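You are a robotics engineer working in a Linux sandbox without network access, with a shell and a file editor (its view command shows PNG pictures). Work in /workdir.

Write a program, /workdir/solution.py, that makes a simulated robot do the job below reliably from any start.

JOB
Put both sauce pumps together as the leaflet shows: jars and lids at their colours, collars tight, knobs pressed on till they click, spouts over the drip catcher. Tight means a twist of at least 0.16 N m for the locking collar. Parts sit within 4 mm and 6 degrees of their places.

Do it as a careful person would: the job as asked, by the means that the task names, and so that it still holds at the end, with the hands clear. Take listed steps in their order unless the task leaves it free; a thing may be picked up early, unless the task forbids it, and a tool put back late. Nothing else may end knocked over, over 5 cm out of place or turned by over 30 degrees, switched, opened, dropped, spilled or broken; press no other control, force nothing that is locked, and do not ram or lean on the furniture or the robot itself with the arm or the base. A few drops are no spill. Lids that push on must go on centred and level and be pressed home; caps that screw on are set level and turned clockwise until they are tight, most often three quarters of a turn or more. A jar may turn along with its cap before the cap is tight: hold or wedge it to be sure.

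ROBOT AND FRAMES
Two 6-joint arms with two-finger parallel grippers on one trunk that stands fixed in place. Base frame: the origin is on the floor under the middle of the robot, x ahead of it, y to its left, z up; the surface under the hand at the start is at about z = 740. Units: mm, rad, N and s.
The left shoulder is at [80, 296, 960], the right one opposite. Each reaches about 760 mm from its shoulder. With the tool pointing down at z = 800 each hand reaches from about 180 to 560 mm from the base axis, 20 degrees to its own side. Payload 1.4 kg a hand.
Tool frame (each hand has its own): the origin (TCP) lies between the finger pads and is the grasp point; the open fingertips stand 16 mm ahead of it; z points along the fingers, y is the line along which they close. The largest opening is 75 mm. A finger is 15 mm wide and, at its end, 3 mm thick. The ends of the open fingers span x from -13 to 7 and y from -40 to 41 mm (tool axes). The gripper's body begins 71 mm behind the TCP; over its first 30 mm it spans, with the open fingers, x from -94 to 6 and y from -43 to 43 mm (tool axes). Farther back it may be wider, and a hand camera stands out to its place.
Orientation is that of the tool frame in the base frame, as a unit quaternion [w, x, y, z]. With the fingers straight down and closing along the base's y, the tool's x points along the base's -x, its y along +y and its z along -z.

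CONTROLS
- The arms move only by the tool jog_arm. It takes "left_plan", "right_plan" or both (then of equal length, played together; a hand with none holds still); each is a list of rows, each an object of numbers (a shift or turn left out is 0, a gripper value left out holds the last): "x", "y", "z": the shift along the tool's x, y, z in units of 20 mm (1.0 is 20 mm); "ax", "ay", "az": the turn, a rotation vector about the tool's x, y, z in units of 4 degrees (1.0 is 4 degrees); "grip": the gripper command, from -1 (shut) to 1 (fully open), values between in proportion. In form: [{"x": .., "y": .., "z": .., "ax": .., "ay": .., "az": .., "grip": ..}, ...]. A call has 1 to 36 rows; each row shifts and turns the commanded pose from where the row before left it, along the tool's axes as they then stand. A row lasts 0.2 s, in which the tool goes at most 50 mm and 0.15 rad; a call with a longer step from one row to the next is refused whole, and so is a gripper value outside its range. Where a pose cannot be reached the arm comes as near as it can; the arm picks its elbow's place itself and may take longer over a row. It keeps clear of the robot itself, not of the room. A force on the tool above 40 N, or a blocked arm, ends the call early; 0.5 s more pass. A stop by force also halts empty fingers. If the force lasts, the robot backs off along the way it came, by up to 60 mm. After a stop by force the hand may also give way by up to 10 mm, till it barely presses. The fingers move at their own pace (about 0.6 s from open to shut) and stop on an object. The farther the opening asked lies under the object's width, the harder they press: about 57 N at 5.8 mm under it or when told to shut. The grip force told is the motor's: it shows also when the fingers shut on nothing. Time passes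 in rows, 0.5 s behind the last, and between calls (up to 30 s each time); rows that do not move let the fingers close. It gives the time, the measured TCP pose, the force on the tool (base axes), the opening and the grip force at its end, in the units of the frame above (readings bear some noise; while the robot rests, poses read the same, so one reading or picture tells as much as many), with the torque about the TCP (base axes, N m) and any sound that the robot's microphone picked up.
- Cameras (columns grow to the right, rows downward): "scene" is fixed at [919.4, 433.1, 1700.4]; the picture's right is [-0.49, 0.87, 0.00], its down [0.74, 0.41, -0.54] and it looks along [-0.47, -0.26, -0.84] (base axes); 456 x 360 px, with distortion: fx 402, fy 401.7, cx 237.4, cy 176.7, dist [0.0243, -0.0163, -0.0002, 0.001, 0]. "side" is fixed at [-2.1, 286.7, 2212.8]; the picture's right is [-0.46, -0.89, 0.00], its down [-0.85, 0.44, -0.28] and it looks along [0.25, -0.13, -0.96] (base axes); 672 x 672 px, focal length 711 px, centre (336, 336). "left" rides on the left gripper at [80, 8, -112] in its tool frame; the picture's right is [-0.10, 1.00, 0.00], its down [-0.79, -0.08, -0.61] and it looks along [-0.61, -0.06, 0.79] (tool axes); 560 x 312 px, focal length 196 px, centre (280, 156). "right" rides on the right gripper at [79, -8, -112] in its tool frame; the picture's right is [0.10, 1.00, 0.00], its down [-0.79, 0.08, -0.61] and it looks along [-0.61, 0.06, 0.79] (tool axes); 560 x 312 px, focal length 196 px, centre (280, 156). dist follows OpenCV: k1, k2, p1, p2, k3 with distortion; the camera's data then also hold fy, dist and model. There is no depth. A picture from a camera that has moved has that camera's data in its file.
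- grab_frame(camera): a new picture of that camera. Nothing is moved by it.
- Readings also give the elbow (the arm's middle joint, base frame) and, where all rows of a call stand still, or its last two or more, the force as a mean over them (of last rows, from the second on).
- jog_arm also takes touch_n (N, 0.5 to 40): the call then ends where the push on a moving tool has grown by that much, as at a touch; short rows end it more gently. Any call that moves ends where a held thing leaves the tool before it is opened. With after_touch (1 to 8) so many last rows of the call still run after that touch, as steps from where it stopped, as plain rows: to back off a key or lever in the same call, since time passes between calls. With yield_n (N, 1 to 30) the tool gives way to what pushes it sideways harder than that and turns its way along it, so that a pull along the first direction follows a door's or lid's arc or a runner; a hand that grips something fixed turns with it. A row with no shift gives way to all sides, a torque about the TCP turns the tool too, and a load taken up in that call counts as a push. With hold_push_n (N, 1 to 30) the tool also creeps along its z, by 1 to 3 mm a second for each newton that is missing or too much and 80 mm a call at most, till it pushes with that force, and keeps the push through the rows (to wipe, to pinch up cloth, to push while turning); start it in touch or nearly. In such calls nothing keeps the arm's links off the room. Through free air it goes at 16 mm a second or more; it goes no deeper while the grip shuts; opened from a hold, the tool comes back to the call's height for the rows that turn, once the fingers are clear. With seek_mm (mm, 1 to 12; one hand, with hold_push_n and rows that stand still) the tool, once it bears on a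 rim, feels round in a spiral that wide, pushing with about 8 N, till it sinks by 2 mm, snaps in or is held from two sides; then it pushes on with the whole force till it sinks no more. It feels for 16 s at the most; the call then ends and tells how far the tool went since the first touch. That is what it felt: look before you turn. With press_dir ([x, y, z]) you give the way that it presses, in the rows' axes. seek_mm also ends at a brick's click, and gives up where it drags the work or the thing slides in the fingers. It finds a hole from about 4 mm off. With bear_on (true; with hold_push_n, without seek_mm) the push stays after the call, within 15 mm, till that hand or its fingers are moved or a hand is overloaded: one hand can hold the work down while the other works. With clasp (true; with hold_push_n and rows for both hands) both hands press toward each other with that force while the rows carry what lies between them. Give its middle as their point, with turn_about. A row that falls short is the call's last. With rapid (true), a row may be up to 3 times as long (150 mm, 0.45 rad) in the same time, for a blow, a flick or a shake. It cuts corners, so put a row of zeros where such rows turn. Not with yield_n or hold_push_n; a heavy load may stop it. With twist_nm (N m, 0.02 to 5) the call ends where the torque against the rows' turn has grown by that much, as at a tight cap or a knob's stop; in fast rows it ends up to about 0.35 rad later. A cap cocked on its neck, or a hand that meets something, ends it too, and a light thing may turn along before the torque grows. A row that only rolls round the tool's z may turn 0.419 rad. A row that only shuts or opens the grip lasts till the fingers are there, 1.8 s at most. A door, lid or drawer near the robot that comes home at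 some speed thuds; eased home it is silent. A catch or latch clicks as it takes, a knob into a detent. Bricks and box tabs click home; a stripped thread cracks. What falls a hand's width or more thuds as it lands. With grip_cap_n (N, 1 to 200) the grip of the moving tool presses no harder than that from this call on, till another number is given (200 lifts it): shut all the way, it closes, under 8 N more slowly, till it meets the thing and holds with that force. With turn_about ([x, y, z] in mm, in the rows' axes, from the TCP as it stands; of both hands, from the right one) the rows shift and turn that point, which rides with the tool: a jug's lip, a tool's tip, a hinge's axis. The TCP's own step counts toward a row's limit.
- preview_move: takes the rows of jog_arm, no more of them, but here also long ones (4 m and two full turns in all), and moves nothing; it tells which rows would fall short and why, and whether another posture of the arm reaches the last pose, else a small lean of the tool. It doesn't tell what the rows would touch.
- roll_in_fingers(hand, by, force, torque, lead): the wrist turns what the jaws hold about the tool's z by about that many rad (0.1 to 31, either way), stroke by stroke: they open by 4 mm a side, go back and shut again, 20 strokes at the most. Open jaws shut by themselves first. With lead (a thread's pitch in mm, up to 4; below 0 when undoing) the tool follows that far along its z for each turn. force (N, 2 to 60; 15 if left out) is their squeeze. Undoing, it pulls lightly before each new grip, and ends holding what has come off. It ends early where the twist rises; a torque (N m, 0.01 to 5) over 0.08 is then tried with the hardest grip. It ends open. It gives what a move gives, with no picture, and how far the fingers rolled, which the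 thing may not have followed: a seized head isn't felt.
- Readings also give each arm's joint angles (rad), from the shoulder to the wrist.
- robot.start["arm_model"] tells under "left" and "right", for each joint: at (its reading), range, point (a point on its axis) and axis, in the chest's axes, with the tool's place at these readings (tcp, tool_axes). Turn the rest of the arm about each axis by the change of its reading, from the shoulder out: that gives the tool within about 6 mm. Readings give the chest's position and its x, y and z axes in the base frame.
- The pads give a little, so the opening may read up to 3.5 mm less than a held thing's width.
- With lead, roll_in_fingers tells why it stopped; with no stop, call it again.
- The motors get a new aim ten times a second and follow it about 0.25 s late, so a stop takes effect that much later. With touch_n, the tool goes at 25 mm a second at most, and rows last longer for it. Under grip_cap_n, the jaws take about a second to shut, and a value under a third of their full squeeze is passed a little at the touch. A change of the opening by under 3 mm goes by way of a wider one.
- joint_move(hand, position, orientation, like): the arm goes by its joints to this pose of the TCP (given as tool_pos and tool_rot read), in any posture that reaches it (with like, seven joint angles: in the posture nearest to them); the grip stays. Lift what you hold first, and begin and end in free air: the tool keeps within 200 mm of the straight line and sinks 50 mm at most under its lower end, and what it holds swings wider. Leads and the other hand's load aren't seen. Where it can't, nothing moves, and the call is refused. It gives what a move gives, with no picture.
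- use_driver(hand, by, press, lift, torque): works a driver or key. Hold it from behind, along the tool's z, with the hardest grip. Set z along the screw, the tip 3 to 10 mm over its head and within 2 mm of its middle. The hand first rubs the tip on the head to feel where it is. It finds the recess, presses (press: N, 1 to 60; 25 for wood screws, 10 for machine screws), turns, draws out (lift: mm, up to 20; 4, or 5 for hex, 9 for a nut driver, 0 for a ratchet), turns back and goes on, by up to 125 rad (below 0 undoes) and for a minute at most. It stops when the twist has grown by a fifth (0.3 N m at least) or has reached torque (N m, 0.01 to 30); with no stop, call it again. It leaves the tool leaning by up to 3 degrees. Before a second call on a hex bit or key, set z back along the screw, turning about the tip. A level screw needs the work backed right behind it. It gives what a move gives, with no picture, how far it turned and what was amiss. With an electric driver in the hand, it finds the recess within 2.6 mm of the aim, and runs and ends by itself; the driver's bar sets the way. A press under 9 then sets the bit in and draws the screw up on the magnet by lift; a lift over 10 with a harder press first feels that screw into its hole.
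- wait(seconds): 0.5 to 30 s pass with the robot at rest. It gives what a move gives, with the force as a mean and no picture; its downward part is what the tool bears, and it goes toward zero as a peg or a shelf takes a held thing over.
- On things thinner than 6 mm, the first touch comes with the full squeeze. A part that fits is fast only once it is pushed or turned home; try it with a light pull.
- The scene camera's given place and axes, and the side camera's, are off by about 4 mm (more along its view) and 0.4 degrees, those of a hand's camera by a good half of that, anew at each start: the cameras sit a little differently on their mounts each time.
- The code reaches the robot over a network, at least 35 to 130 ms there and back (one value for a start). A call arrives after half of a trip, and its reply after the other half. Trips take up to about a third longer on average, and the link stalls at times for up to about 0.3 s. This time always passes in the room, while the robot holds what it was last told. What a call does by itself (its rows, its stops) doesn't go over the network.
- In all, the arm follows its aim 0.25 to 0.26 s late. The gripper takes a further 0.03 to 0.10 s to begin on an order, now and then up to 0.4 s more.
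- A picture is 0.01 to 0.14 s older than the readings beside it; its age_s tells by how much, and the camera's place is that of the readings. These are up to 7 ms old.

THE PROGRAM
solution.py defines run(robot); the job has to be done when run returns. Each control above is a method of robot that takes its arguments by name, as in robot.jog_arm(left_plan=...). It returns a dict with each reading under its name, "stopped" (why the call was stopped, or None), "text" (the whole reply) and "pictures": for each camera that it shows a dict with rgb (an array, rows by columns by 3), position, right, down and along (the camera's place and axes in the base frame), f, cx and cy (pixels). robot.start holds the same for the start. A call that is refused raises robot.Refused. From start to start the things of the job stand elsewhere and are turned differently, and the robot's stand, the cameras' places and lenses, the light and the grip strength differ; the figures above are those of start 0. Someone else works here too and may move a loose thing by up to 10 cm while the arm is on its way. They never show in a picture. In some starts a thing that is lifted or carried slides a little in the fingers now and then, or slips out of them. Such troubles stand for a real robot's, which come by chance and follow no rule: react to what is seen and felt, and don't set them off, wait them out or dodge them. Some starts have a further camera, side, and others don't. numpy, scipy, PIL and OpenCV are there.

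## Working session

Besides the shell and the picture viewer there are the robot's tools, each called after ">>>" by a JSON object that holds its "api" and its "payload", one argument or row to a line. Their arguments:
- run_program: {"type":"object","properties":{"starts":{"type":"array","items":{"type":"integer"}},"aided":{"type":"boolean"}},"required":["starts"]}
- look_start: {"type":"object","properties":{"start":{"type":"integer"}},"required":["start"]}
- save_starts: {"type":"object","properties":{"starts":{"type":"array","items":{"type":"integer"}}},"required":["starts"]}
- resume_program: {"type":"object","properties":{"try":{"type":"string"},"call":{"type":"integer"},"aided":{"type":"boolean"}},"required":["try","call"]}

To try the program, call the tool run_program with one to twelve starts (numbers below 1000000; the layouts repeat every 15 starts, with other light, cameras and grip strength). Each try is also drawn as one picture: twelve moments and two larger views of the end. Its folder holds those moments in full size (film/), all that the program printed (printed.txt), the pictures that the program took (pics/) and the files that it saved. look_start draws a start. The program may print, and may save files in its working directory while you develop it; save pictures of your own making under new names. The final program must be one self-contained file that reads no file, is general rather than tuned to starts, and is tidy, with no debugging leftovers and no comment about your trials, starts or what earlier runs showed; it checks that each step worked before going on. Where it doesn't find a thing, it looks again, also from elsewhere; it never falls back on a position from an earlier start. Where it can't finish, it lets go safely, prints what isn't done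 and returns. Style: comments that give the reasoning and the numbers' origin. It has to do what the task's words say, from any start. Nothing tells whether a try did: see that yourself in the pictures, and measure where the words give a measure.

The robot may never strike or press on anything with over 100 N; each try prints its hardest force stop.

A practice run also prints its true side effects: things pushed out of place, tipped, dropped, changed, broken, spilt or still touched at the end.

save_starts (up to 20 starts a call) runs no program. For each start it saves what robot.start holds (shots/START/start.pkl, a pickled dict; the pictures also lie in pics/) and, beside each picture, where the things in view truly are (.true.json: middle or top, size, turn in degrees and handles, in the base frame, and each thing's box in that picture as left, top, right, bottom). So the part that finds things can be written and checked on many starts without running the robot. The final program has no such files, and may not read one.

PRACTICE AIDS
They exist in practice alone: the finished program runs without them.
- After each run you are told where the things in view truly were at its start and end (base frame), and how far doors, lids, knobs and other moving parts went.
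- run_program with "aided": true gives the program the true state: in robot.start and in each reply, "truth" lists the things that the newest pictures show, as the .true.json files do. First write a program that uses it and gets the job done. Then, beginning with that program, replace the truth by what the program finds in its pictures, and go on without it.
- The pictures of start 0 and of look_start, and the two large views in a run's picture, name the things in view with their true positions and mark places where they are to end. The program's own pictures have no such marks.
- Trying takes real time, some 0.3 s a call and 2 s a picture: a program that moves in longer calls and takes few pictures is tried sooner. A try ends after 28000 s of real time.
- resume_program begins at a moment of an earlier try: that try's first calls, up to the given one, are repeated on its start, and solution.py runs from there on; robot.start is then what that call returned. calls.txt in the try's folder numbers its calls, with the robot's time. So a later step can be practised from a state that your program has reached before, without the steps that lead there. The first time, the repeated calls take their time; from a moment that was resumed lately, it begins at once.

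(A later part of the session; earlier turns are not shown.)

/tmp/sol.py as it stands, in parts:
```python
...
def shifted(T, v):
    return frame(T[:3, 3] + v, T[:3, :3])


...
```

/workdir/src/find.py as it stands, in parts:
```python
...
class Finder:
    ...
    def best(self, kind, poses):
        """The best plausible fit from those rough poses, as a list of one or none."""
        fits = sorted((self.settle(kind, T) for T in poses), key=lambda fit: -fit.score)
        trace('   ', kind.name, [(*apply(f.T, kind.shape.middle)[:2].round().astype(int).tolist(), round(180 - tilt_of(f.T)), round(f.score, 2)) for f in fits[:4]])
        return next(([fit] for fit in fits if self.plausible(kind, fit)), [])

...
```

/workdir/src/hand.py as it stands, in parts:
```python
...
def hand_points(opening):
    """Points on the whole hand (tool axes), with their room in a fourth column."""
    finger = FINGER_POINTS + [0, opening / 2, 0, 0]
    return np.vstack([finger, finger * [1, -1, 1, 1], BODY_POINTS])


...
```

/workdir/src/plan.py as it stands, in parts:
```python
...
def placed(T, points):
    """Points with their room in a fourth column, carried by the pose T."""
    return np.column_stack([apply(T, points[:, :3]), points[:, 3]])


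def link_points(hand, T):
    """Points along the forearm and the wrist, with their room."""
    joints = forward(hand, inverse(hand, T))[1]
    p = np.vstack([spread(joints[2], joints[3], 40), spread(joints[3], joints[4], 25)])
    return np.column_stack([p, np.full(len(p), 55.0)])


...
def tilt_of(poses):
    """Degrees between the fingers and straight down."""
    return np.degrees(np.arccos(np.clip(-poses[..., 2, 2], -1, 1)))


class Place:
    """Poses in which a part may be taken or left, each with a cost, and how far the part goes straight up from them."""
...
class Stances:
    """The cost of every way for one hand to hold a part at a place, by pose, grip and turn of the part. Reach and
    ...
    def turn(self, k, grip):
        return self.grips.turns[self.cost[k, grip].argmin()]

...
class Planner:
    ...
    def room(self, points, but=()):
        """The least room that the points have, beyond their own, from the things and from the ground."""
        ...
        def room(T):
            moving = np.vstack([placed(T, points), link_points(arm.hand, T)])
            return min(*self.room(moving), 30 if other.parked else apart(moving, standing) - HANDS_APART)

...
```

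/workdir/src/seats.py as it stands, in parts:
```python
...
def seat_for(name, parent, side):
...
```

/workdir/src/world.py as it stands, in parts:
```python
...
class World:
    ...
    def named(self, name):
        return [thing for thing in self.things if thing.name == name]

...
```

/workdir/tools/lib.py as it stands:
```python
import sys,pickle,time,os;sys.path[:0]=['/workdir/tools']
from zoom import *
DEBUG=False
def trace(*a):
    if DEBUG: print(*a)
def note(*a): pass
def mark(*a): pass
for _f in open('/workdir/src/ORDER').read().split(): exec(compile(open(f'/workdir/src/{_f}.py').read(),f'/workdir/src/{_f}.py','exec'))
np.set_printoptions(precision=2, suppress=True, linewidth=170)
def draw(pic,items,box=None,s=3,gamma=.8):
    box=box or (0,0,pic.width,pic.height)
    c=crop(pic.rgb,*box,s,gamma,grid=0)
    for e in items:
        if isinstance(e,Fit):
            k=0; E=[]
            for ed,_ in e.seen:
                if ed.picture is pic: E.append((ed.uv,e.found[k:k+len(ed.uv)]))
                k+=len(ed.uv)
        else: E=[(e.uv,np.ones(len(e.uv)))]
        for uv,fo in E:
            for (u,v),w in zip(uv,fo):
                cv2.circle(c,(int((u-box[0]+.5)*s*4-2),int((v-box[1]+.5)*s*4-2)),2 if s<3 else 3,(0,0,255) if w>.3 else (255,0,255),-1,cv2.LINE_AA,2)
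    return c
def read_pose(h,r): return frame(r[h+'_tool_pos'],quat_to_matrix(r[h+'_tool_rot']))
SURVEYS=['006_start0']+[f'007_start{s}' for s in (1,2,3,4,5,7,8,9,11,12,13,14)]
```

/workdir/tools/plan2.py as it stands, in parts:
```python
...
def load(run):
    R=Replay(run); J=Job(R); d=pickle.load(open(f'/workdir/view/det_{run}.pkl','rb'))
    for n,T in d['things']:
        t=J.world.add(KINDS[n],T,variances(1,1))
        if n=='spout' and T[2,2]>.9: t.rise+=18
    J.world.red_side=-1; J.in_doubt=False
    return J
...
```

```bash
cd /workdir; cat src/arm.py src/hand.py; cat src/dev.py
```

```text
# ---------------------------------------------------------------- moving an arm

# A joint comes to rest short of its command by this much (rad), when moved down and up: its friction.
LAG = np.array([[-4, -13, -11, -6, -7, -5], [4, 13, 6, 7.5, 7, 6]]) / 1000
LEVER = np.array([400, 450, 330, 240, 170, 60])  # mm that the tool and its load move for one rad of each joint

# Why the true tool is not where it is read, as (usual value, spread); all are refined from the pictures.
OFFSET, FLEX, PLAY, BASE, WOBBLE = slice(0, 6), slice(6, 12), slice(12, 18), slice(18, 24), slice(24, 30)
ARM_USUAL = np.concatenate([np.radians([0, 0, -0.5, 0.7, 0, 0]),  # joint zeros
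                            np.radians([0, 0.05, 0.22, 0.55, 0.3, 0.3]),  # give under gravity, per N m
                            np.radians([-0.17, -0.03, 0, -0.03, -0.08, 0]),  # play, taken up against the motor
                            np.zeros(12)])  # the arm's foot, and a rest that changes with the posture
ARM_SPREAD = np.concatenate([np.radians([1.0, 1.0, 1.5, 2.0, 1.3, 1.5]), np.radians([0.01, 0.05, 0.2, 0.4, 0.5, 0.4]),
                             np.radians([0.05, 0.04, 0.05, 0.06, 0.06, 0.06]),
                             [3, 3, 3, 0.004, 0.004, 0.004], [0.9, 0.9, 0.9, 0.003, 0.003, 0.003]])


class Trouble(Exception):
    """A step did not go as planned; the caller looks again and tries anew."""


class Lost(Trouble):
    """A thing is not where it was thought to be."""

    def __init__(self, thing, message=None):
        super().__init__(message or f'the {thing.name} was lost from sight')
        self.thing = thing


class Arm:
    """One arm. Poses that go in and out are true ones; the readings' error and the joints' lag are made up for here."""

    def __init__(self, robot, hand):
        self.robot, self.hand = robot, hand
        self.error = ARM_USUAL.copy()
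        self.lag = np.zeros(6)  # command less reading
        self.usual = LAG.copy()  # the lags that this arm has shown of late; they change with posture and load
        self.aim, self.sure = None, False  # the commanded pose, and whether it is known for certain
        self.held, self.gripped = None, 0.0  # the part in the hand, and the jaws' width when they took it
        self.heard, self.parked, self.failures = set(), False, []
        self.take(robot.start)
        self.mount = Node(inv(self.read) @ camera_pose(robot.start['pictures'][hand]))  # where the camera sits on the hand
        self.last_q = self.q  # the posture for which the wobble was last known

    def correct(self, step):
        self.error = self.error + step

    def take(self, reply):
        self.reply = reply
        self.width = float(reply[self.hand + '_grip_width'])
        self.force = np.array(reply[self.hand + '_contact_force'], float)
        self.read = frame(reply[self.hand + '_tool_pos'], quat_to_matrix(reply[self.hand + '_tool_rot']))
        self.q = inverse(self.hand, self.read)
        self.heard.update(sound for sound in ('snap', 'click', 'thud') if sound in str(reply.get('heard')))
        if 'now the measured one' in (reply.get('stopped') or ''):
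            self.aim = self.read
        if self.aim is not None:
            self.lag = inverse(self.hand, self.aim) - self.q

    def joint_terms(self, q, lag):
        return np.hstack([np.eye(6), np.diag(gravity_torque(self.hand, q)), np.diag(np.tanh(lag / 0.003))])

    def foot(self):
        base = frame(arm_base(self.hand))
        return nudge(base, self.error[BASE]) @ inv(base)

    def pose(self):
        """Where the tool truly is."""
        q = self.q + self.joint_terms(self.q, self.lag) @ self.error[:18]
        return self.foot() @ nudge(forward(self.hand, q)[0], self.error[WOBBLE])

    def sensitivity(self):
        """How pose() changes with each term of the error."""
        return np.hstack([tool_jacobian(self.hand, self.q) @ self.joint_terms(self.q, self.lag),
                          adjoint(inv(self.read) @ frame(arm_base(self.hand))), np.eye(6)])

    def joints_for(self, T):
        """The joint readings at which the tool truly has the pose T, but for the joints' play."""
        true = inverse(self.hand, inv(self.foot()) @ T @ inv(nudge(np.eye(4), self.error[WOBBLE])))
        q = true - self.joint_terms(true, np.zeros(6)) @ self.error[:18]
        return true - self.joint_terms(q, np.zeros(6)) @ self.error[:18]

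    def joint_room(self, tools):
        """As joint_room, for true poses; the readings' error is taken to be as in the present posture."""
        return joint_room(inverse(self.hand, tools) - self.joint_terms(self.q, np.zeros(6)) @ self.error[:18])

    def awkwardness(self, tools):
        """A cost that grows as the joints near their stops; endless where the poses are out of reach."""
        room = self.joint_room(tools)
        return np.where(room < 0.03, np.inf, 14 * np.maximum(0.3 - room, 0) ** 2)

    def dislike(self, tools):
        """A cost for poses like those in which something has failed, so that the next try is made another way."""
        return sum(1.0 * (np.abs((tools - T)[..., :3, :] / [0.25, 0.25, 0.25, 20]).max((-1, -2)) < 1) for T in self.failures)

    def command(self, q):
        """The pose to command for these joint readings, kept short of the stops and of the stretched elbow."""
        return forward(self.hand, np.clip(q, Q_LOW + [0.012, 0.012, FORE_BEND + 0.12, 0.012, 0.012, 0.012], Q_HIGH - 0.012))[0]

    def play(self, lag):
        return self.error[PLAY] * np.tanh(lag / 0.003)

    def jog(self, rows, **options):
        try:
            self.take(self.robot.jog_arm(**{self.hand + '_plan': rows}, **options))
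        except self.robot.Refused as refusal:
            self.lose_aim()
            raise Trouble(f'a move of the {self.hand} arm was refused: {refusal}')
        return self.reply['stopped']

    def usual_aim(self):
        return self.command(self.q + np.clip(self.lag, *self.usual))

    def lose_aim(self):
        """After a call in which the robot chose its own way, the commanded pose can only be guessed."""
        self.aim, self.sure = self.usual_aim(), False

    def resync(self):
        """Makes the commanded pose known again; for free air only. If that is refused, the guess has to do for now."""
        self.aim = self.usual_aim()
        try:
            self.take(self.robot.joint_move(hand=self.hand, position=[float(v) for v in self.aim[:3, 3]],
                                            orientation=[float(v) for v in matrix_to_quat(self.aim[:3, :3])]))
        except self.robot.Refused:
            return
        self.sure = True

    def rows_to(self, commands):
        """Rows that lead the commanded pose through the given ones, within the limits of 50 mm and 0.15 rad a row."""
        rows = []
        for T in commands:
            whole = gap(self.aim, T)
            n = max(1, math.ceil(max(np.linalg.norm(whole[:3]) / 49, np.linalg.norm(whole[3:]) / 0.148)))
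            for k in range(n):
                step = gap(self.aim, T) / (n - k)
                self.aim = nudge(self.aim, step)
                rows.append(dict(zip(('x', 'y', 'z', 'ax', 'ay', 'az'),
                                     map(float, np.concatenate([step[:3] / 20, np.degrees(step[3:]) / 4])))))
        return rows

    def twist(self):
        """The torque (N m) that meets a clockwise turn, as seen from above."""
        return float(self.reply[self.hand + '_torque'][2])

    def run(self, rows, **options):
        for first in range(0, len(rows), 36):
            stopped = self.jog(rows[first:first + 36], **options)
            if stopped and options:
                return stopped
            if stopped or any('out of reach' in key and key.startswith(self.hand) for key in self.reply):
                self.lose_aim()
                raise Trouble(f'the {self.hand} arm was stopped: {stopped or "out of reach"}')

    def follow(self, path, opening=None, still=0, share=1.0, touching=False, **options):
        """Goes through true tool poses, one to a row. Each command leads by the lag that its joint will have; a joint
        is not turned back for less than 0.3 mm. The lags that show at the end of a free move are learnt."""
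        lag = np.clip(self.lag, *(self.usual + [[-0.004], [0.004]]))
        middle, first = self.usual.mean(0), self.q
        at, sense, commands = self.q + self.play(self.lag), np.sign(lag - middle), []
        for T in path:
            way = self.joints_for(T) - at
            moving = np.abs(way) * LEVER > np.where(way * sense > 0, 0.1, 0.3)
            at, sense = at + way * moving, np.where(moving, np.sign(way), sense)
            lag = np.where(moving, middle + share * sense * (self.usual[1] - middle), lag)
            commands.append(self.command(at + lag - self.play(lag)))
        rows = self.rows_to(commands) + [{'x': 0.0} for _ in range(still)]
        if opening is not None:
            rows[0]['grip'] = float(opening / 37.5 - 1)
        stopped = self.run(rows, **options)
        if still and not touching:
            surplus = self.lag - np.where(sense > 0, self.usual[1], self.usual[0])
            news = np.clip(surplus, -0.012, 0.012) * ((np.abs(self.q - first) > 0.004) | (surplus * sense > 0))
            self.usual = np.clip(self.usual + news * np.where([sense < 0, sense > 0], 0.45, 0.2), LAG - 0.018, LAG + 0.018)
        return stopped

    def go(self, *stops, pace=20.0, still=1, touching=False):
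        """Straight lines through true poses, at about pace mm a row."""
        path = []
        for A, B in zip((self.pose(),) + stops, stops):
            n = max(1, math.ceil(length(gap(A, B)) / pace))
            path += [between(A, B, (k + 1) / n) for k in range(n)]
        self.follow(path, still=still, touching=touching)

    def miss(self, T, point=(0, 0, 0)):
        """How far (room axes) a point of the tool is from where it would be at the pose T."""
        return apply(self.pose(), point) - apply(T, point)

    def settle(self, T, within, point=(0, 0, 0), tries=4):
        """Creeps up on the pose T till the point (tool axes) is within so many mm along each of the room's axes.
        Reversals are made a little short, since a joint is easy to move on, and hard to take back."""
        for _ in range(tries):
            if np.linalg.norm(self.miss(T, point) / within) < 1 and np.linalg.norm(gap(self.pose(), T)[3:]) < 0.015:
                return
            self.follow([T], share=0.8, still=2)

    def circle(self, radius, shift):
        """Shifts the command and leads it round a level circle; the soft arm follows it by a few millimetres."""
        middle = shifted(self.aim, shift)
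        self.run(self.rows_to([shifted(middle, radius * rot_z(a)[:, 0]) for a in range(0, 405, 45)] + [middle] * 2))

    def press(self, point, depth, sounds=frozenset()):
        """Pushes straight down, by 3 mm of command (about 1.2 N) at a time, and tells whether one of the sounds ended
        it. A leaning arm swerves under load, so the point of the tool is steered back. Ends with the load taken off."""
        start = self.pose()
        for _ in range(0, depth, 3):
            if self.heard & sounds:
                break
            self.run(self.rows_to([shifted(self.aim, -3 * UP - 0.8 * self.miss(start, point) * [1, 1, 0])] * 2))
            note('press', self.miss(start, point), self.force, self.heard)
        self.follow([self.pose()], still=1, touching=True)
        return bool(self.heard & sounds)

    def empty(self):
        return self.width < 0.4 * self.gripped

    def set_grip(self, opening, squeeze=200):
        self.jog([{'grip': float(opening / 37.5 - 1)}], grip_cap_n=squeeze)


# ---------------------------------------------------------------- the hand's own shape

# A finger in the tool's frame, traced in the hand camera's pictures: at each z its thickness and its far edge. Its
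# near face is flat.
FINGER_Z = np.array([-57.0, -46, -36, -20, -4, 8, 14, 16])
FINGER_THICK = np.array([25.0, 23.3, 18.8, 11.8, 6.8, 5.0, 3.8, 3.2])
FINGER_FAR = np.array([-94.0, -92, -63, -39, -24, -16, -10.5, -8])
FINGER_NEAR, FINGER_TIP = 6.0, 16.0


def finger_points():
    """Points on one finger, from its pad outward, each with the room that it is to keep: little at the tip."""
    points = []
    for z in (16, 13, 9, 5, 0, -6, -13, -20, -28, -37, -46, -57, -66):
        far, thick, room = np.interp(z, FINGER_Z, FINGER_FAR), np.interp(z, FINGER_Z, FINGER_THICK), 1.2 + 0.06 * (16 - z)
        for x in np.linspace(far, FINGER_NEAR, math.ceil((FINGER_NEAR - far) / (3.5 + 0.09 * (16 - z))) + 1):
            points += [(x, y, z, room) for y in np.linspace(room, max(thick, room), 2 + (thick > 12))]
    return np.array(points)


def body_points():
    """The same for the gripper's body (a box), the motor, the camera and its stalk (round bars)."""
    box = np.stack(np.meshgrid(np.linspace(-92, 4, 9), np.linspace(-42, 42, 8), np.linspace(-100, -62, 4)), -1)
    points = [(*p, 9) for p in box.reshape(-1, 3) if abs(p[0] + 44) > 45 or abs(p[1]) > 40 or p[2] > -63]
    for a, b, radius in (((-44, 0, -100), (-44, 0, -190), 44), ((86, -16, -120), (86, 16, -120), 37), ((80, 0, -127), (0, 0, -127), 22)):
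        points += [(*p, radius) for p in spread(a, b, 15)]
    return np.array(points)


FINGER_POINTS, BODY_POINTS = finger_points(), body_points()
# The corners that come lowest when the tool is tilted, with their room.
HAND_CORNERS = np.array([(x, s * y, z, room) for s in (-1, 1) for x, y, z, room in (
    (6, 12, 16, 1.2), (-8, 12, 16, 1.2), (-16, 12, 8, 1.7), (-92, 42, -46, 5), (-92, 42, -62, 9), (86, 16, -120, 37))])


def hand_points(opening):
    """Points on the whole hand (tool axes), with their room in a fourth column."""
    finger = FINGER_POINTS + [0, opening / 2, 0, 0]
    return np.vstack([finger, finger * [1, -1, 1, 1], BODY_POINTS])


def finger_lines(opening):
    """The three edges of each finger that the camera sees: near outer, near inner and far inner."""
    near, inner = np.full(8, FINGER_NEAR), np.full(8, opening / 2 + 0.8)
    return np.array([[np.stack([x, side * y, FINGER_Z], 1) for x, y in
                      ((near, inner + FINGER_THICK - 1.6), (near, inner), (FINGER_FAR, inner))] for side in (-1, 1)])


def hand_mask(picture, mount, opening):
    """The pixels that the hand itself covers."""
    mask = np.zeros((picture.height, picture.width), np.uint8)
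    for finger in finger_lines(opening):
        uv = picture.project(apply(inv(mount), finger))
        for k in range(7):
            cv2.fillConvexPoly(mask, cv2.convexHull(np.rint(uv[:, k:k + 2].reshape(-1, 2) * 8).astype(np.int32)), 1, shift=3)
    rack = picture.project(apply(inv(mount), [(6, -68, -58), (6, 68, -58)]))
    cv2.fillConvexPoly(mask, np.int32([*rack, *(rack[::-1] + [0, picture.height])]), 1)
    return cv2.dilate(mask, np.ones((5, 5), np.uint8)) > 0


class Fingers:
    """The fingers' outline as a shape to fit: it tells where the camera truly sits on the hand."""

    slack, core, tube, ball = 0.0, None, None, None

    def __init__(self, opening):
        # The edges that stand out against the room, as traced: (z, outer y beyond the pad) and (z, far x).
        outer = [(14, 3.0), (8, 4.2), (-4, 6.05), (-20, 11), (-36, 18), (-48, 23), (-57, 24.2)]
        far = [(13, -10.5), (6, -17), (-4, -23.9), (-16, -31.2), (-28, -39), (-40, -48)]
        pieces = []
        for s in (-1, 1):
            lines = [[(FINGER_NEAR, s * (opening / 2 + y), z) for z, y in outer],
                     [(5.8, s * (opening / 2 + y), FINGER_TIP) for y in (1.3, 2.3)]]
            if opening > 25:
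                lines.append([(x, s * (opening / 2 + 0.78), z) for z, x in far])
            pieces += [(np.array(a), np.array(b)) for line in lines for a, b in zip(line, line[1:])]
        self.points = np.array([a + (b - a) * (k + 0.5) / 4 for a, b in pieces for k in range(4)])
        self.along = np.array([unit(b - a) for a, b in pieces for _ in range(4)])

    def outline(self, eye):
        return self.points, self.along

    def visible(self, points, eye):
        return np.ones(len(points), bool)


# ---------------------------------------------------------------- development only
import os, sys, pickle, time, glob, json, traceback, io
np.set_printoptions(precision=1, suppress=True, linewidth=200)
cv2.setNumThreads(1)
CONF = json.load(open('/workdir/dev.json'))
LOG = open('log.txt', 'w', buffering=1)
START = int(os.getcwd().split('start')[-1].split('_')[0]) if 'start' in os.getcwd() else -1
T0 = time.time()
class Proxy:
    def __init__(s, robot, n=0): s.r, s.n, s.start, s.Refused, s.t, s.truth = robot, n, robot.start, robot.Refused, robot.start.get('time_s', 0), None
    def fresh(s, a, b):
        new = 'hardest' not in a or s.__dict__.get(a) != b
        s.__dict__[a] = b
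        return new
    def __getattr__(s, name):
        f = getattr(s.r, name)
        def call(**k):
            if s.n > CONF.get('calls', 1300) or time.time() - T0 > 60 * CONF.get('minutes', 30): os._exit(0) if s.n > 2500 else None; s.n += 1; raise Stop
            r = f(**k); s.n += 1; s.t = r.get('time_s', s.t)
            if r.get('truth'): s.truth = r['truth']
            extra = {a: b for a, b in r.items() if not a.startswith(('left_', 'right_', 'chest')) and a not in ('text', 'pictures', 'truth', 'time_s') and b and name != 'grab_frame' and 'allow a turn' not in a and a != 'stops so far' and PX.fresh(a, b)}
            if extra: note('   <<', name, str({a: b for a, b in extra.items() if not a.startswith('stopped in')}).replace('; the commanded pose is now the measured one', ''))
            return r
        return call
def fmt(v):
    if isinstance(v, np.floating): v = float(v)
    if isinstance(v, np.ndarray) and v.shape == (6,): return f'{v[:3]}{np.degrees(v[3:])}'
    return f'{v:.2f}' if isinstance(v, float) else str(v)
def note(*a): print(f'{PX.n:4d} {PX.t:4.0f}', *map(fmt, a), file=LOG)
def trace(*a):
    if CONF.get('trace', 1): note('      ~', *a)
class Save(pickle.Pickler):
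    def persistent_id(s, o):
        if isinstance(o, type) and globals().get(o.__name__) is o: return ('class', o.__name__)
        if isinstance(o, Kind): return ('kind', o.name)
        if isinstance(o, Shape): return ('shape', next(k.name for k in KINDS.values() if k.shape is o))
        if isinstance(o, Proxy): return ('robot', 0)
        if isinstance(o, dict) and 'red jar' in o and isinstance(o['red jar'], Grips): return ('grips', 0)
        if isinstance(o, dict) and 'text' in o: return ('reply', 0)
class Load(pickle.Unpickler):
    def persistent_load(s, p):
        k, n = p
        return globals()[n] if k == 'class' else KINDS[n] if k == 'kind' else KINDS[n].shape if k == 'shape' else PX if k == 'robot' else all_grips() if k == 'grips' else {}
class Stop(BaseException): pass
def mark(job):
    Save(open(f'state_{PX.n}.pkl', 'wb')).dump(job)
    placed_ = [t.name for t in job.world.things if t.parent]
    note('MARK', len(placed_), 'cpu', round(time.process_time()))
    if job.sited and len(placed_) >= CONF.get('stop', 99): raise Stop
def _get(s): return {k: v for k, v in s.__dict__.items() if k not in ('gx', 'gy', 'fields', 'tints')}
def _set(s, d):
    Picture.__init__(s, dict(rgb=d['rgb'], f=d['f'], cx=0, cy=0, position=[0, 0, 0], right=[1, 0, 0], down=[0, 1, 0], along=[0, 0, 1])); s.__dict__.update(d)
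Picture.__getstate__, Picture.__setstate__ = _get, _set
_find_all = Finder.find_all
def find_all(self):
    if LAGS: Save(open(f'survey_{PX.n}.pkl', 'wb')).dump((self.world, PX.truth))
    t = time.process_time(); _find_all(self)
    note('FOUND in', round(time.process_time() - t), 'missing', [k.name for k in KINDS.values() if self.missing(k)], 'loose', ' '.join(f"{t.name}{tuple(apply(t.T, t.shape.middle)[:2].round().astype(int).tolist())}t{180 - tilt_of(t.T):.0f}".replace(' ', '') for t in self.world.things if not t.parent and t.name not in FIXED))
Finder.find_all = find_all
_study = World.study
def study(self, picture, things=None):
    fits = _study(self, picture, things)
    if len(self.pictures) == 1:
        note('   fit', ' '.join(f"{t.name}:{f.score:.2f}/{f.count:.0f}" + (f"/s{f.surprise:.1f}" if f.count else '') + ('' if f.good else '!') for t, f in fits.items()))
        os.makedirs('looks', exist_ok=True)
        uv = [(np.vstack([e.uv for e, _ in f.seen]).astype(np.float16), f.found.astype(np.float16)) for f in fits.values() if f.count]
        pickle.dump(dict(rgb=picture.rgb, uv=uv, T=picture.T, hand=picture.arm.hand, width=picture.arm.width, mount=picture.arm.mount.T, truth=PX.truth,
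                         things=[(t.name, self.in_camera(picture, t), bool(t.holder), t in fits) for t in self.things]), open(f'looks/{PX.n}.pkl', 'wb'))
    return fits
World.study = study
_follow = Arm.follow
LAGS = open('lags.txt', 'w', buffering=1) if 'start' in os.getcwd() else None
def follow(self, path, *a, **k):
    q0, l0 = self.q.copy(), self.lag.copy()
    Q = [self.joints_for(T) for T in path[-3:]]
    r = _follow(self, path, *a, **k)
    print(json.dumps(dict(n=PX.n, hand=self.hand, held=bool(self.held), rows=len(path), q0=q0.tolist(), l0=l0.tolist(), goal=[q.tolist() for q in Q], q=self.q.tolist(), lag=self.lag.tolist())), file=LAGS)
    return r
Arm.follow = follow
def run(robot):
    global PX
    resume = CONF.get('resume') if robot.start.get('time_s', 0) > 0 else None
    PX = Proxy(robot, resume[1] if resume else 0)
    try:
        if resume:
            job = Load(open(f'/workdir/runs/{resume[0]}/state_{resume[1]}.pkl', 'rb')).load()
            for arm in job.world.arms.values(): arm.__dict__.setdefault('failures', [])
            job.world.__dict__.setdefault('misses', []); job.world.__dict__.setdefault('red_side', -1)
        else: job = Job(PX)
        if CONF.get('script'): exec(open(CONF['script']).read(), globals(), dict(job=job))
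        else: job.do()
    except Stop: pass
    except Exception as e:
        note(traceback.format_exc()[-1500:]); print(repr(e))
    import resource
    note('END cpu', round(time.process_time()), 'MB', resource.getrusage(resource.RUSAGE_SELF).ru_maxrss // 1024)
```

```bash
cd /workdir; cat src/find.py; cat /tmp/p0.txt /tmp/p1.txt | cut -c1-700 | head -8
```

```text
# ---------------------------------------------------------------- finding things

def silhouette(picture, kind, T, grow):
    """The pixels that a part at T (in the picture's frame) covers, and so many mm round them."""
    mask = np.zeros(picture.covered.shape, np.uint8)
    p = apply(T, kind.cloud)
    p = p[p[:, 2] > 40]
    uv = np.rint(picture.project(p)).astype(int)
    inside = (uv >= 0).all(1) & (uv < [picture.width, picture.height]).all(1)
    size = np.ceil((kind.step / 2 + grow) * picture.f / p[:, 2]).astype(int)
    for n in np.unique(size[inside]):
        dots = np.zeros_like(mask)
        dots[tuple(uv[inside & (size == n)].T[::-1])] = 1
        mask |= cv2.dilate(dots, cv2.getStructuringElement(cv2.MORPH_ELLIPSE, (2 * n + 1, 2 * n + 1)))
    return mask > 0


class Finder:
    """Finds parts in the pictures that the world holds. Tints, summed over all pictures on a map of the table, propose
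    places; there the parts' edges are fitted in several pictures at once. What is found is masked out."""

    CELL = 4.0

    def __init__(self, world, low=(120, -620), high=(850, 850)):
        self.world, self.pictures = world, list(world.pictures)
        self.cells = np.stack(np.meshgrid(*[np.arange(a, b, self.CELL) for a, b in zip(low, high)], indexing='ij'), -1)
        self.explained = {picture: picture.covered.copy() for picture in self.pictures}

    def heat(self, tint, height, size):
        """How much of the tint the pictures show at that height over each cell, on average over size mm."""
        xy = self.cells.reshape(-1, 2)
        points = np.column_stack([xy, self.world.ground(xy) + height])
        total, weight = np.zeros((2, len(xy)))
        for picture in self.pictures:
            p = apply(inv(picture.T), points)
            at = np.flatnonzero(picture.shows(p))
            u, v = np.rint(picture.project(p[at])).astype(int).T
            w = ~self.explained[picture][v, u] * (300 / np.linalg.norm(p[at], axis=1)) ** 3
            total[at] += w * picture.tint(tint)[v, u]
            weight[at] += w
        total, weight = [cv2.GaussianBlur(a.reshape(self.cells.shape[:2]), (0, 0), size / self.CELL) for a in (total, weight)]
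        return total / (weight + 0.25)

    def explain(self, thing):
        for picture in self.pictures:
            T = self.world.in_camera(picture, thing)
            if thing.kind.tint == 'green':  # things lie on the mats, so only their edges are accounted for
                lines = np.zeros(picture.covered.shape, np.uint8)
                u, v = np.rint(Edges(picture, thing.shape, T, most=9999).uv).astype(int).T
                lines[v, u] = 1
                self.explained[picture] |= cv2.dilate(lines, np.ones((7, 7))) > 0
            else:
                self.explained[picture] |= silhouette(picture, thing.kind, T, 2.0)

    def views(self, shape, T, most):
        """The nearest pictures that show a shape at T unhidden, as a fit takes them."""
        probes = apply(T, shape.middle + 0.3 * (shape.high - shape.low) * np.vstack([np.eye(3), -np.eye(3)]))
        ranked = []
        for picture in self.pictures:
            C = inv(picture.T)
            p = apply(C, probes)
            ok = picture.shows(p)
            if ok.sum() >= 3:
                u, v = np.rint(picture.project(p[ok])).astype(int).T
                ranked.append((((~self.explained[picture][v, u]).sum() + 1) / np.linalg.norm(p.mean(0)) ** 2, picture, C))
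        ranked.sort(key=lambda r: -r[0])
        return [(picture, C, self.world.in_the_way(picture, shape, C @ T)) for _, picture, C in ranked[:most]]

    def scan(self, kind, rest, period, spot, reach):
        """The best few poses of a part that rests in that way within reach of the spot, by a coarse match of edges."""
        shape, found = kind.shape, []
        base = frame((*spot, self.world.ground(spot[None])[0]))
        views = self.views(shape, base @ rest, 3)
        stride = 30 if shape.radius < 100 else 15
        shifts = np.linspace(-reach, reach, 2 * min(10, math.ceil(reach / 2.5)) + 1)
        grid = np.stack(np.meshgrid(shifts, shifts, np.radians([-stride / 3, 0, stride / 3] if period else [0])), -1).reshape(-1, 3)
        moves = np.zeros((len(grid), 6))
        moves[:, [0, 1, 5]] = grid
        for yaw in range(0, period or 1, stride):
            U = frame(R=rot_z(yaw)) @ rest
            edges = [e for picture, C, others in views for e in cues(picture, shape, C @ base @ U, others, 70)]
            if edges:
                worth = agreement(edges, moves @ adjoint(inv(U)).T, 1.4 if shape.radius < 35 else 2.8)
                found.append((worth.max(), nudge(base, moves[worth.argmax()]) @ U))
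        return [T for _, T in sorted(found, key=lambda f: -f[0])[:2]]

    def settle(self, kind, T):
        """Fits a part from a rough resting pose."""
        T = self.world.grounded(kind, T)
        return Fit(self.views(kind.shape, T, 4), kind.shape, T, self.world.resting(kind, T, 4.0, 7.0), 700)

    def adopt(self, kind, T):
        """Adds a part to the world, and lets every picture have its say on it."""
        thing = self.world.add(kind, T, self.world.resting(kind, T, 3.0, 3.0))
        for picture in self.pictures:
            self.world.study(picture, [thing])
        self.explain(thing)
        if kind.name == 'spout' and tilt_of(T) > 135:
            thing.rise += 18  # out of its holder

    def find_mats(self):
        """The two green mats come first: they are large enough to be fitted while the arms' errors are still unknown.
        Each is the square that covers the most green; the one with the small parts' holders is on the right."""
        green, side = np.minimum(self.heat('green', MAT, 4) * 2, 1).astype(np.float32), round(300 / self.CELL)
        found = []
        for _ in range(2):
            best = (0,)
            for yaw in range(-20, 21, 2):
                turn = cv2.getRotationMatrix2D((side * 0.7, side * 0.7), -yaw, 1)
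                turn[:, 2] += turn[:, :2] @ [side * 0.2, side * 0.2]
                square = cv2.warpAffine(np.ones((side, side), np.float32), turn, (round(side * 1.4) | 1,) * 2)
                covered = cv2.filter2D(green, -1, square, borderType=cv2.BORDER_CONSTANT)
                at = np.unravel_index(covered.argmax(), covered.shape)
                best = max(best, (covered[at], *self.cells[at], -yaw))
            if best[0] < 0.2 * side ** 2:
                return
            found.append(frame((*best[1:3], TABLE), rot_z(best[3] - 90)))
            green[np.abs(self.cells - best[1:3]).max(-1) < 190] = 0
        for name, T in zip(('small mat', 'lid mat'), sorted(found, key=lambda T: T[1, 3])):
            self.world.add(KINDS[name], T, variances([15, 15, 0.2], [0.05, 0.05, 4]))
        # The pictures that show most of a mat go first, and narrow down where the others have to search.
        pairs = [(picture, mat) for picture in self.pictures for mat in self.world.mats()]
        for _ in range(2):
            shown = {(p, m): Edges(p, m.shape, self.world.in_camera(p, m), most=9999).weight.sum() for p, m in pairs}
            pairs = [(p, m) for p, m in sorted(pairs, key=shown.get, reverse=True)
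                     if shown[p, m] > 80 and not self.world.study(p, [m])[m].good]
        for mat in self.world.mats():
            self.explain(mat)

    def plausible(self, kind, fit):
        """Whether a fit shows enough edges, has the part's tint, and takes up no room that another thing has."""
        if fit.score < kind.least_score:
            return False
        cloud = apply(fit.T, kind.cloud[::3])
        if any((t.shape.distance(apply(inv(t.T), cloud)) < 1).mean() > 0.15 for t in self.world.things
               if t.kind.tint != 'green' and kind.name != 'stand'):
            return False
        shares = []
        for picture, C, _ in fit.views:
            mask = silhouette(picture, kind, C @ fit.T, -1.0) & ~self.explained[picture]
            shares.append((picture.tint(kind.tint)[mask].sum(), mask.sum()))
        tinted, whole = np.sum(shares, 0)
        trace('      tint', round(tinted / max(whole, 1), 2))
        return tinted > (0.15 if kind.name in ('leaflet', 'stand', 'body') else 0.4) * max(whole, 20)

    def best(self, kind, poses):
        """The best plausible fit from those rough poses, as a list of one or none."""
        fits = sorted((self.settle(kind, T) for T in poses), key=lambda fit: -fit.score)
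        trace('   ', kind.name, [(*apply(f.T, kind.shape.middle)[:2].round().astype(int).tolist(), round(180 - tilt_of(f.T)), round(f.score, 2)) for f in fits[:4]])
        return next(([fit] for fit in fits if self.plausible(kind, fit)), [])

    def best_near(self, kind, rests, spot, reach):
        return self.best(kind, [T for rest, period in rests for T in
                                self.scan(kind, shifted(rest, -apply(rest, kind.shape.middle) * [1, 1, 0]), period, spot, reach)])

    def missing(self, kind):
        return len(self.world.named(kind.name)) < kind.count

    def candidates(self, kind, rests):
        """Fits at the most promising places: in the kind's holders, and where its tint stands alone and is not accounted for."""
        for x, y in kind.holders if rests is kind.rests else ():
            spot = apply(self.world.mats()[0].T, (x, y, 0))[:2]
            yield from self.best(kind, self.scan(kind, LEVEL, 0 if kind.round else 360, spot, 2.5))
        size, untried, known = kind.shape.radius * 0.35, self.world.on_table(self.cells, 6), None
        for _ in range(12 if rests else 0):
            if known != len(self.world.things):
                known, heat = len(self.world.things), self.heat(kind.tint, np.clip(apply(rests[0][0], kind.shape.middle)[2], 8, 50), size)
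                heat -= 0.7 * cv2.GaussianBlur(heat, (0, 0), (2 * size + 20) / self.CELL)
            if (heat * untried).max() > 0.08:
                spot = self.cells[np.unravel_index((heat * untried).argmax(), heat.shape)]
                trace(spot, round((heat * untried).max(), 2))
                untried &= np.linalg.norm(self.cells - spot, axis=-1) > max(1.5 * size, 20)
                yield from self.best_near(kind, rests, spot, min(0.55 * kind.shape.radius + 4, 60))

    def find(self, kind):
        """Looks for the missing parts of a kind: as they usually rest, and then as they may have fallen. A clear fit
        is taken at once, a weak one only if no other spot has a better."""
        def trust(fit):
            middle = apply(fit.T, kind.shape.middle)
            return fit.score - 0.15 * sum(k is kind and np.linalg.norm(at - middle) < 15 for k, at in self.world.misses)

        def take(fit):
            if self.missing(kind) and self.plausible(kind, fit):
                if fit.score < 0.55 or kind.round:  # it may lie another way up
                    fit = max([fit] + self.best_near(kind, kind.rests + kind.falls, apply(fit.T, kind.shape.middle)[:2], 12), key=trust)
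                self.adopt(kind, fit.T)

        weak = []
        for rests in (kind.rests, kind.falls):
            for fit in self.candidates(kind, rests) if self.missing(kind) else ():
                weak.append(fit)
                if trust(fit) > kind.least_score + 0.12:
                    take(weak.pop())
                if not self.missing(kind):
                    return
            for fit in sorted(weak, key=trust, reverse=True):
                if rests is kind.falls or trust(fit) > kind.least_score + 0.05:
                    take(fit)

    def marks(self, T):
        """How much the colour marks of a stand at T show red on the left and yellow on the right, less the opposite."""
        patch = np.array([(x, -30.6, z) for x in range(26, 75, 6) for z in (37, 40, 43)])
        seen = []
        for side in (-1, 1):
            shown = []
            for picture in self.pictures:
                C = inv(picture.T) @ T
                p = apply(C, patch * [side, 1, 1])
                if inv(C)[1, 3] < -30 - 0.2 * inv(C)[2, 3] and picture.shows(p).all():
                    u, v = np.rint(picture.project(p)).astype(int).T
                    shown.append(side * (picture.tint('yellow') - picture.tint('red'))[v, u].mean())
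            seen.append(max(shown, key=abs, default=0))
        return sum(seen) / 2

    def find_stand(self):
        """The stand is too smooth to show on the map, so the gap between the mats is searched, and then farther out.
        Its pockets look the same from both ends, but only its front has the colour marks."""
        kind, middle, fits = KINDS['stand'], np.mean([mat.T[:2, 3] for mat in self.world.mats()], 0), []
        for aside in (0, -110, 110):
            for ahead in (-100, 10, 120):
                poses = self.scan(kind, LEVEL, 360, middle + [ahead, aside], 60)
                for fit in self.best(kind, poses):
                    fits += [fit] + self.best(kind, [fit.T @ frame((0, 2 * POCKET_Y, 0), rot_z(180))])
            trace('marks', [(round(f.score, 2), round(self.marks(f.T), 2)) for f in fits])
            fits = [fit for fit in fits if abs(self.marks(fit.T)) > 0.12]
            if fits:
                fit = max(fits, key=lambda fit: fit.score)
                self.world.red_side = -np.sign(self.marks(fit.T))
                return fit
        return None

    def review(self):
        """Fits the things that are known already, and forgets the loose ones that the pictures no longer show."""
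        world = self.world
        for thing in sorted(world.things, key=lambda t: (t.kind.tint != 'green', -t.shape.radius)):
            if thing.name not in FIXED and not thing.parent:
                fit = self.settle(thing.kind, thing.T)
                trace('review', thing.name, fit.score, fit.count)
                if fit.count and fit.score < thing.kind.least_score + 0.04:
                    if len(world.family(thing)) == 1:
                        world.remove(thing)
                        continue
                    fit = self.find_stand() or fit
                world.move(thing, fit.T, world.resting(thing.kind, fit.T, 2.0, 2.0))
            for picture in self.pictures:
                world.study(picture, [thing])
            self.explain(thing)

    def find_all(self):
        """The kinds are looked for from the plainest to the faintest, so that no part is taken for a smaller one."""
        world = self.world
        if world.mats():
            self.review()
        else:
            self.find_mats()
        if not world.mats():
            raise Trouble('the mats are not to be seen')
        for picture in self.pictures:
            rays = picture.rays(np.dstack(np.mgrid[:picture.height, :picture.width][::-1])) @ picture.T[:3, :3].T
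            floor = picture.T[:2, 3] + rays[..., :2] * (TABLE - picture.T[2, 3]) / np.minimum(rays[..., 2:], -1e-3)
            self.explained[picture] |= ~world.on_table(floor, 5)
        for kind in KINDS.values():
            if kind.name == 'leaflet' and self.missing(kind):  # it stands behind the gap between the mats
                for fit in self.best_near(kind, kind.rests, np.mean([mat.T[:2, 3] for mat in world.mats()], 0) + [240, 0], 60):
                    self.adopt(kind, fit.T)
            if kind.name == 'stand' and self.missing(kind):
                for fit in filter(None, [self.find_stand()]):
                    self.adopt(kind, fit.T)
            if kind.name not in FIXED + ('stand',):
                self.find(kind)
{'stand': 46, 'catcher': 410, 'body': 965, 'plunger': 1108, 'ball': 6, 'spring': 69, 'collar': 264, 'knob': 572, 'spout': 2948, 'red jar': 484, 'yellow jar': 484, 'red lid': 666, 'yellow lid': 666} 8
006_start0 spring:L8/8  ball:R0/0  stand[482. 165.]->[342. 135.]True catcher:NONE[275. 527.]  jar:L8/67H32c8.1 L1/75H32c7.5  body:L8/8 L41/49c2.5  lid:L0/0 L8/8  ball:R0/41 R0/24  spring:L25/65c3.2[5s] R41/41[4s]  plunger:L33/32 R24/24  collar:L14/0  screw:156 collar:R0/0 L0/0  screw:210 knob:L25/24 R24/24  spout:R7/48H30c4.0 R10/44H30c6.0  34
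007_start2 spring:L0/0  ball:L0/0  stand[437. 177.]->[377. 137.]True catcher:NONE[286. 502.]  jar:L0/0 L8/8  body:L33/32 L33/33  lid:L0/0 L0/0  ball:L0/0 R0/24  spring:L33/57c2.9[4s] R41/49c2.8  plunger:L25/24 R33/33  collar:L0/0  screw:156 collar:R6/8 L0/0  screw:198 knob:L25/24 R33/33  spout:NONE[ 690. -256.] R39/41c8.8[6s] R3/48H30c3.9  30
007_start4 stand[517.  51.]->[397.  81.]True catcher:NONE[371. 405.]  jar:L8/8 L35/64H0c7.4  body:L33/33 L57/57c4.1  lid:L8/8 L8/8  ball:R0/24 R0/0  spring:R16/16 R8/8  plunger:R33/33 R25/24  collar:R0/0c3.6 L0/0  screw:72 collar:R0/0  screw:132 knob:R24/24 R16/16  spout:NONE[ 611. -267.] R41/90H35c6.9  17
007_start7 stand[431.  66.]->[301.  66.]True catcher:NONE[247. 413.]  jar:L16/75H32c7.2 L8/8  body:L8/8 L24/24  lid:L0/0 L0/0  ball:R0/24 R0/0  spring:NONE[ 229. -298.] R33/58c2.9[4s]  plunger:R24/25 R8/8  collar:R0/0 L0/0  screw:144 collar:R0/0  screw:216 knob:R25/25 R15/16  spout:R15/56H30c3.9 R17/54H27c4.4  19
007_start9 stand[384.  61.]->[354. 101.]True catcher:NONE[319. 414.]  jar:L0/0 L12/16  body:L16/16 L49/49c4.2 L8/8  lid:L0/0 L8/8  ball:L16/0 R33/16  spring:L16/16 R17/17  plunger:R33/33 R25/24  collar:R0/0 L0/0  screw:150 collar:R0/0 L0/0  screw:204 knob:R33/33 R25/24  spout:R18/38H30c4.5 R12/0c6.6[47s] R3/48H30c3.9  64
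007_start12 spring:L0/0  stand[543.  97.]->[413. 127.]True catcher:L32/76H8w49c6.3  jar:L0/0 L17/16  body:L32/33 L65/65c6.3 L16/16  lid:L8/8 L8/8  ball:L16/8 R33/25  spring:L8/8 R25/25  plunger:R49/49 R33/33  collar:R2/0 L0/0  screw:162 collar:R0/0c2.8 L0/0  screw:186 knob:L41/41 R33/33  spout:R11/45H27c4.0 NONE[ 648. -471.]  17
007_start14 spring:R0/0  stand[455. 118.]->[305.  88.]True catcher:NONE[257. 497.]  jar:L17/75H33c7.2 L1/0  body:L16/17 L16/16  lid:L0/0 L0/0  ball:L0/0 R0/8  spring:L1/0 R25/66c2.7[4s]  plunger:L24/24 R8/8  collar:R0/0 L0/0  screw:144 collar:R5/16 L0/0  screw:222 knob:R25/25 R16/16  spout:R19/49H27c5.2 R25/56H41c6.2  21
```

```bash
cd /workdir/tools; cat replay.py | head -40; cat > t1.py <<'EOF'
from plan2 import *
J=load('007_start2'); W,P=J.world,J.planner
print([(t.name,t.T[:3,3].round().tolist(),round(math.degrees(math.atan2(t.T[1,0],t.T[0,0])))) for t in W.things if t.name in('stand','leaflet','small mat','lid mat','catcher')])
st=W.named('stand')[0]; st.T=shifted(st.T,(-60,-40,0))
c=W.named('catcher')[0]; seat=seat_for('catcher',st,1)
for place,taking in ((Place([c.T],c.rise),True),(seat.place(),False)):
    S=Stances(P,'left',c,place,taking)
    print(np.isfinite(S.best).sum())
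    for g in np.argsort(S.best[0]+S.grips.costs)[:4]:
        T=place.poses[0]@S.turn(0,g)@S.grips.tools[g]
        pts=placed(T,hand_points(S.grips.widths[g]+8))
        print(g,S.best[0,g],S.grips.widths[g],tilt_of(T),P.room(pts,[c]),P.room(link_points('left',T),[c]),[(t.name,round(P.room(pts,[u for u in W.things if u is not t])[0],1)) for t in W.things if P.room(pts,[u for u in W.things if u is not t])[0]<10])
EOF
python3 t1.py
```

```text
from lib import *
class Replay:
    """plays a survey log as a robot"""
    def __init__(s,run):
        s.L=pics(run); s.start=dict(s.L[0]['r'],pictures={e['hand']:e['pic'] for e in s.L[:2]})
        s.truth={}
        for e in s.L:
            for t in e['truth'] or []: s.truth[(t['name'],*t['centre'])]=t
        s.truth=list(s.truth.values())
    def grab_frame(s,camera): return {'pictures':{camera:s.e['pic']}}
    def look(s,W,k):
        s.e=e=s.L[k]; a=W.arms[e['hand']]; a.take(e['r']); a.lag=e['lag']; p=W.look(a); p.k=k; return p
NAMES={'pump stand':'stand','red sauce jar':'red jar','yellow sauce jar':'yellow jar','red jar lid':'red lid','yellow jar lid':'yellow lid','drip catcher':'catcher','pump body':'body','pump plunger':'plunger','valve ball':'ball','pump spring':'spring','pump spout':'spout'}
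def kind_of(t): return NAMES.get(t['name']) or ('collar' if 'collar' in t['name'] else 'knob' if 'knob' in t['name'] else None)
[('small mat', [397.0, -125.0, 740.0], -91), ('lid mat', [402.0, 448.0, 740.0], -91), ('leaflet', [643.0, 120.0, 879.0], -90), ('stand', [437.0, 177.0, 740.0], -87), ('catcher', [286.0, 502.0, 766.0], -91)]
30
0 1.2356439e-05 49.2 0.1581827700268454 (np.float64(-5.839938975989475), np.float64(-1.6939999108491293)) (30.0, np.float64(139.2884914324843)) [('red jar', np.float64(-5.8)), ('catcher', np.float64(4.0))]
84 1.2356439e-05 49.2 0.1581827700268454 (np.float64(-5.839938975989475), np.float64(-1.6939999108491293)) (30.0, np.float64(139.2884914324843)) [('red jar', np.float64(-5.8)), ('catcher', np.float64(4.0))]
87 0.032357335 49.2 8.094664993954007 (np.float64(-5.837407699559214), np.float64(-2.4567098268267955)) (30.0, np.float64(131.48948106490684)) [('red jar', np.float64(-5.8)), ('catcher', np.float64(4.0))]
3 0.032357335 49.2 8.094664993954007 (np.float64(-5.837407699559271), np.float64(-2.4567098268267955)) (30.0, np.float64(131.48948106490684)) [('red jar', np.float64(-5.8)), ('catcher', np.float64(4.0))]
278
126 7.2002644e-05 49.2 0.38184467768645874 (np.float64(-10.552500000000096), np.float64(9.529871347878952)) (30.0, np.float64(150.48474282461166)) [('stand', np.float64(-10.6))]
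42 7.2002644e-05 49.2 0.38184467768645874 (np.float64(-10.552500000000096), np.float64(9.529871347878952)) (30.0, np.float64(150.48474282461166)) [('stand', np.float64(-10.6))]
39 0.03215996 49.2 8.069939509126208 (np.float64(-10.55250000000004), np.float64(8.489683697160444)) (30.0, np.float64(154.68926053313623)) [('stand', np.float64(-10.6))]
123 0.03215996 49.2 8.069939509126208 (np.float64(-10.55250000000004), np.float64(8.489683697160444)) (30.0, np.float64(154.68926053313623)) [('stand', np.float64(-10.6))]
```

```bash
cd /workdir/tools; cat tr.sh detall.sh; cat det1.py; for r in 007_start2 007_start7; do for k in catcher jar collar knob; do bash tr.sh $r $k | grep "\[(" | cut -c1-200 | head -5; done; done
```

```text
#!/bin/bash
# tr.sh run kind
cat /tmp/d0.txt /tmp/d1.txt | awk -v r=$1 '/^00/{if($1==r){printf "%s", b; exit}; b=""; next} {b=b $0 "\n"}' | sed 's/  */ /g' | paste -sd' ' | sed 's/ \[ \?\([-0-9]\)/\n[\1/g' | grep -E "$2" | cut -c1-${W:-230}
cd /workdir; export OMP_NUM_THREADS=1
python tools/det1.py "range(0,13,2)" d > /tmp/d0.txt 2>&1 & python tools/det1.py "range(1,13,2)" d >/tmp/d1.txt 2>&1; wait; grep -hE "^00|Error" /tmp/d0.txt /tmp/d1.txt
from replay import *
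import lib
REG=pickle.load(open('/workdir/view/reg.pkl','rb'))
idx=eval(sys.argv[1]); lib.DEBUG=len(sys.argv)>2
for run in [SURVEYS[i] for i in idx]:
    t0=time.time(); R=Replay(run); W=World(R)
    for k in range(2,18): R.look(W,k)
    F=Finder(W); F.find_all(); th=dict(REG[run]['things'])
    G=th['small mat']@inv(W.things[0].T)
    # align by the things that match
    A=[];B=[]
    for t in W.things:
        if t.name in('red lid','yellow lid','stand','small mat'): A.append(t.T[:2,3]);B.append(th[t.name][:2,3])
    M=cv2.estimateAffinePartial2D(np.array(A),np.array(B),method=cv2.LMEDS)[0]; a=math.degrees(math.atan2(M[1,0],M[0,0])); Rz=rot_z(a); G=frame([*(np.mean(B,0)-Rz[:2,:2]@np.mean(A,0)),0],Rz)
    res=[]; used=set()
    for t in R.truth:
        k=kind_of(t)
        if not k: continue
        c=[(np.linalg.norm(apply(G@x.T,x.shape.middle)-t['centre']),x) for x in W.things if x.name==k]
        d,x=min(c,key=lambda c:c[0]) if c else (999,None)
        if d>4: res.append(f"{k}{t['centre']}t{t['tilt']}:{d:.0f}")
        elif not x.kind.round and k!='spout':
            Rm=(G@x.T)[:3,:3]; dy=wrap(math.degrees(math.atan2(Rm[1,0],Rm[0,0]))-t['yaw'])
            if x.kind.rests[0][1]==180: dy=wrap(2*dy)/2
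            if abs(dy)>3: res.append(f"{k} yaw {dy:.0f}")
    print(run,round(time.time()-t0),'missing',[k.name for k in KINDS.values() if F.missing(k)],res,flush=True)
    pickle.dump(dict(cams={p.k:p.T for p in W.pictures},things=[(t.name,t.T) for t in W.things]),open(f'/workdir/view/det_{run}.pkl','wb'))
[288. 540.] 0.46  catcher [(285, 505, 0, 0.46), (331, 523, 13, 0.14)]  tint 0.91
[284. 496.] 0.44  catcher [(285, 505, 0, 0.46), (257, 499, 12, 0.13)]  tint 0.91
[280. 452.] 0.39  catcher [(285, 504, 0, 0.46), (287, 401, 13, 0.16)]  tint 0.91
[292. 584.] 0.34  catcher [(286, 523, 6, 0.36), (338, 533, 7, 0.13)]  tint 0.89
[328. 520.] 0.31  catcher [(285, 504, 0, 0.46), (374, 470, 0, 0.17)]  tint 0.9
[380. 508.] 0.59  red jar [(374, 502, 0, 0.57), (374, 502, 0, 0.57)]  tint 0.82  tint 0.82
[348. 696.] 0.52  yellow jar [(344, 684, 0, 0.57), (345, 685, 0, 0.55)]  tint 0.79  tint 0.79
[368. -160.] 0.66  collar [(363, -159, 0, 0.25)]
[268. -288.] 0.63  collar [(270, -287, 8, 0.64)]  tint 0.92  tint 0.92  collar [(270, -287, 8, 0.64), (270, -286, 166, 0.45), (270, -285, 69, 0.34), (271, -283, 96, 0.23)]  tint 0.92
[392. -360.] 0.62  collar [(398, -361, 0, 0.2)]
[588. -368.] 0.45  collar [(577, -358, 0, 0.2)]
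[272. -168.] 0.4  collar [(273, -171, 0, 0.71)]  tint 0.66  tint 0.66  collar [(273, -171, 0, 0.71), (272, -171, 180, 0.42), (272, -162, 90, 0.28), (273, -176, 90, 0.26)]  tint 0.66
[368. -160.] 0.73  knob [(367, -159, 0, 0.69)]  tint 0.89  tint 0.89  knob [(367, -159, 0, 0.69), (372, -156, 65, 0.34), (371, -154, 65, 0.33), (366, -157, 90, 0.3)]  tint 0.89
[396. -360.] 0.68  knob [(390, -357, 0, 0.73)]  tint 0.83  tint 0.83  knob [(390, -357, 0, 0.73), (395, -361, 65, 0.47), (396, -358, 65, 0.42), (392, -357, 180, 0.3)]  tint 0.83  plunger [(504, -9, 0,
[236. 416.] 0.4  catcher [(250, 412, 2, 0.42), (250, 413, 3, 0.4)]  tint 0.87
[224. 372.] 0.38  catcher [(248, 413, 13, 0.38), (249, 412, 1, 0.37)]  tint 0.87
[256. 456.] 0.37  catcher [(247, 413, 2, 0.39), (250, 413, 2, 0.39)]  tint 0.89
[724. 260.] 0.24  catcher [(674, 213, 0, 0.18), (745, 269, 0, 0.15)]
[212. 456.] 0.24  catcher [(249, 412, 1, 0.38), (250, 413, 2, 0.38)]  tint 0.88
[388. 384.] 0.54  red jar [(377, 383, 0, 0.54), (377, 383, 0, 0.53)]  tint 0.8  tint 0.8  red jar [(377, 383, 180, 0.61), (377, 384, 180, 0.57), (377, 383, 0, 0.53), (377, 383, 0, 0.53)]  tint 0.8
[420. 560.] 0.55  yellow jar [(417, 551, 2, 0.54), (417, 550, 0, 0.49)]  tint 0.84  tint 0.84  yellow jar [(417, 551, 2, 0.55), (417, 550, 180, 0.55), (416, 548, 174, 0.51), (417, 552, 0, 0.48)]  tint
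[320. -256.] 0.61  collar [(321, -257, 0, 0.68)]  tint 0.81  tint 0.81  collar [(321, -257, 0, 0.68), (321, -257, 180, 0.36), (319, -254, 90, 0.18), (320, -248, 90, 0.15)]  tint 0.81
[400. -280.] 0.62  collar [(393, -281, 0, 0.24)]
[372. -376.] 0.51  collar [(373, -375, 11, 0.3)]
[284. -332.] 0.46  collar [(283, -332, 0, 0.63)]  tint 0.66  tint 0.66  collar [(283, -332, 0, 0.63), (283, -333, 180, 0.37), (285, -327, 90, 0.2), (279, -341, 90, 0.18)]  tint 0.66
[400. -280.] 0.68  knob [(397, -279, 0, 0.73)]  tint 0.84  tint 0.84  knob [(397, -279, 0, 0.73), (403, -282, 65, 0.43), (401, -285, 65, 0.38), (401, -284, 180, 0.35)]  tint 0.84
[376. -376.] 0.59  knob [(371, -371, 13, 0.77)]  tint 0.8  tint 0.8  knob [(370, -371, 11, 0.76), (371, -374, 40, 0.7), (371, -379, 58, 0.52), (374, -370, 169, 0.35)]  tint 0.8  plunger [(493, -106, 0
```

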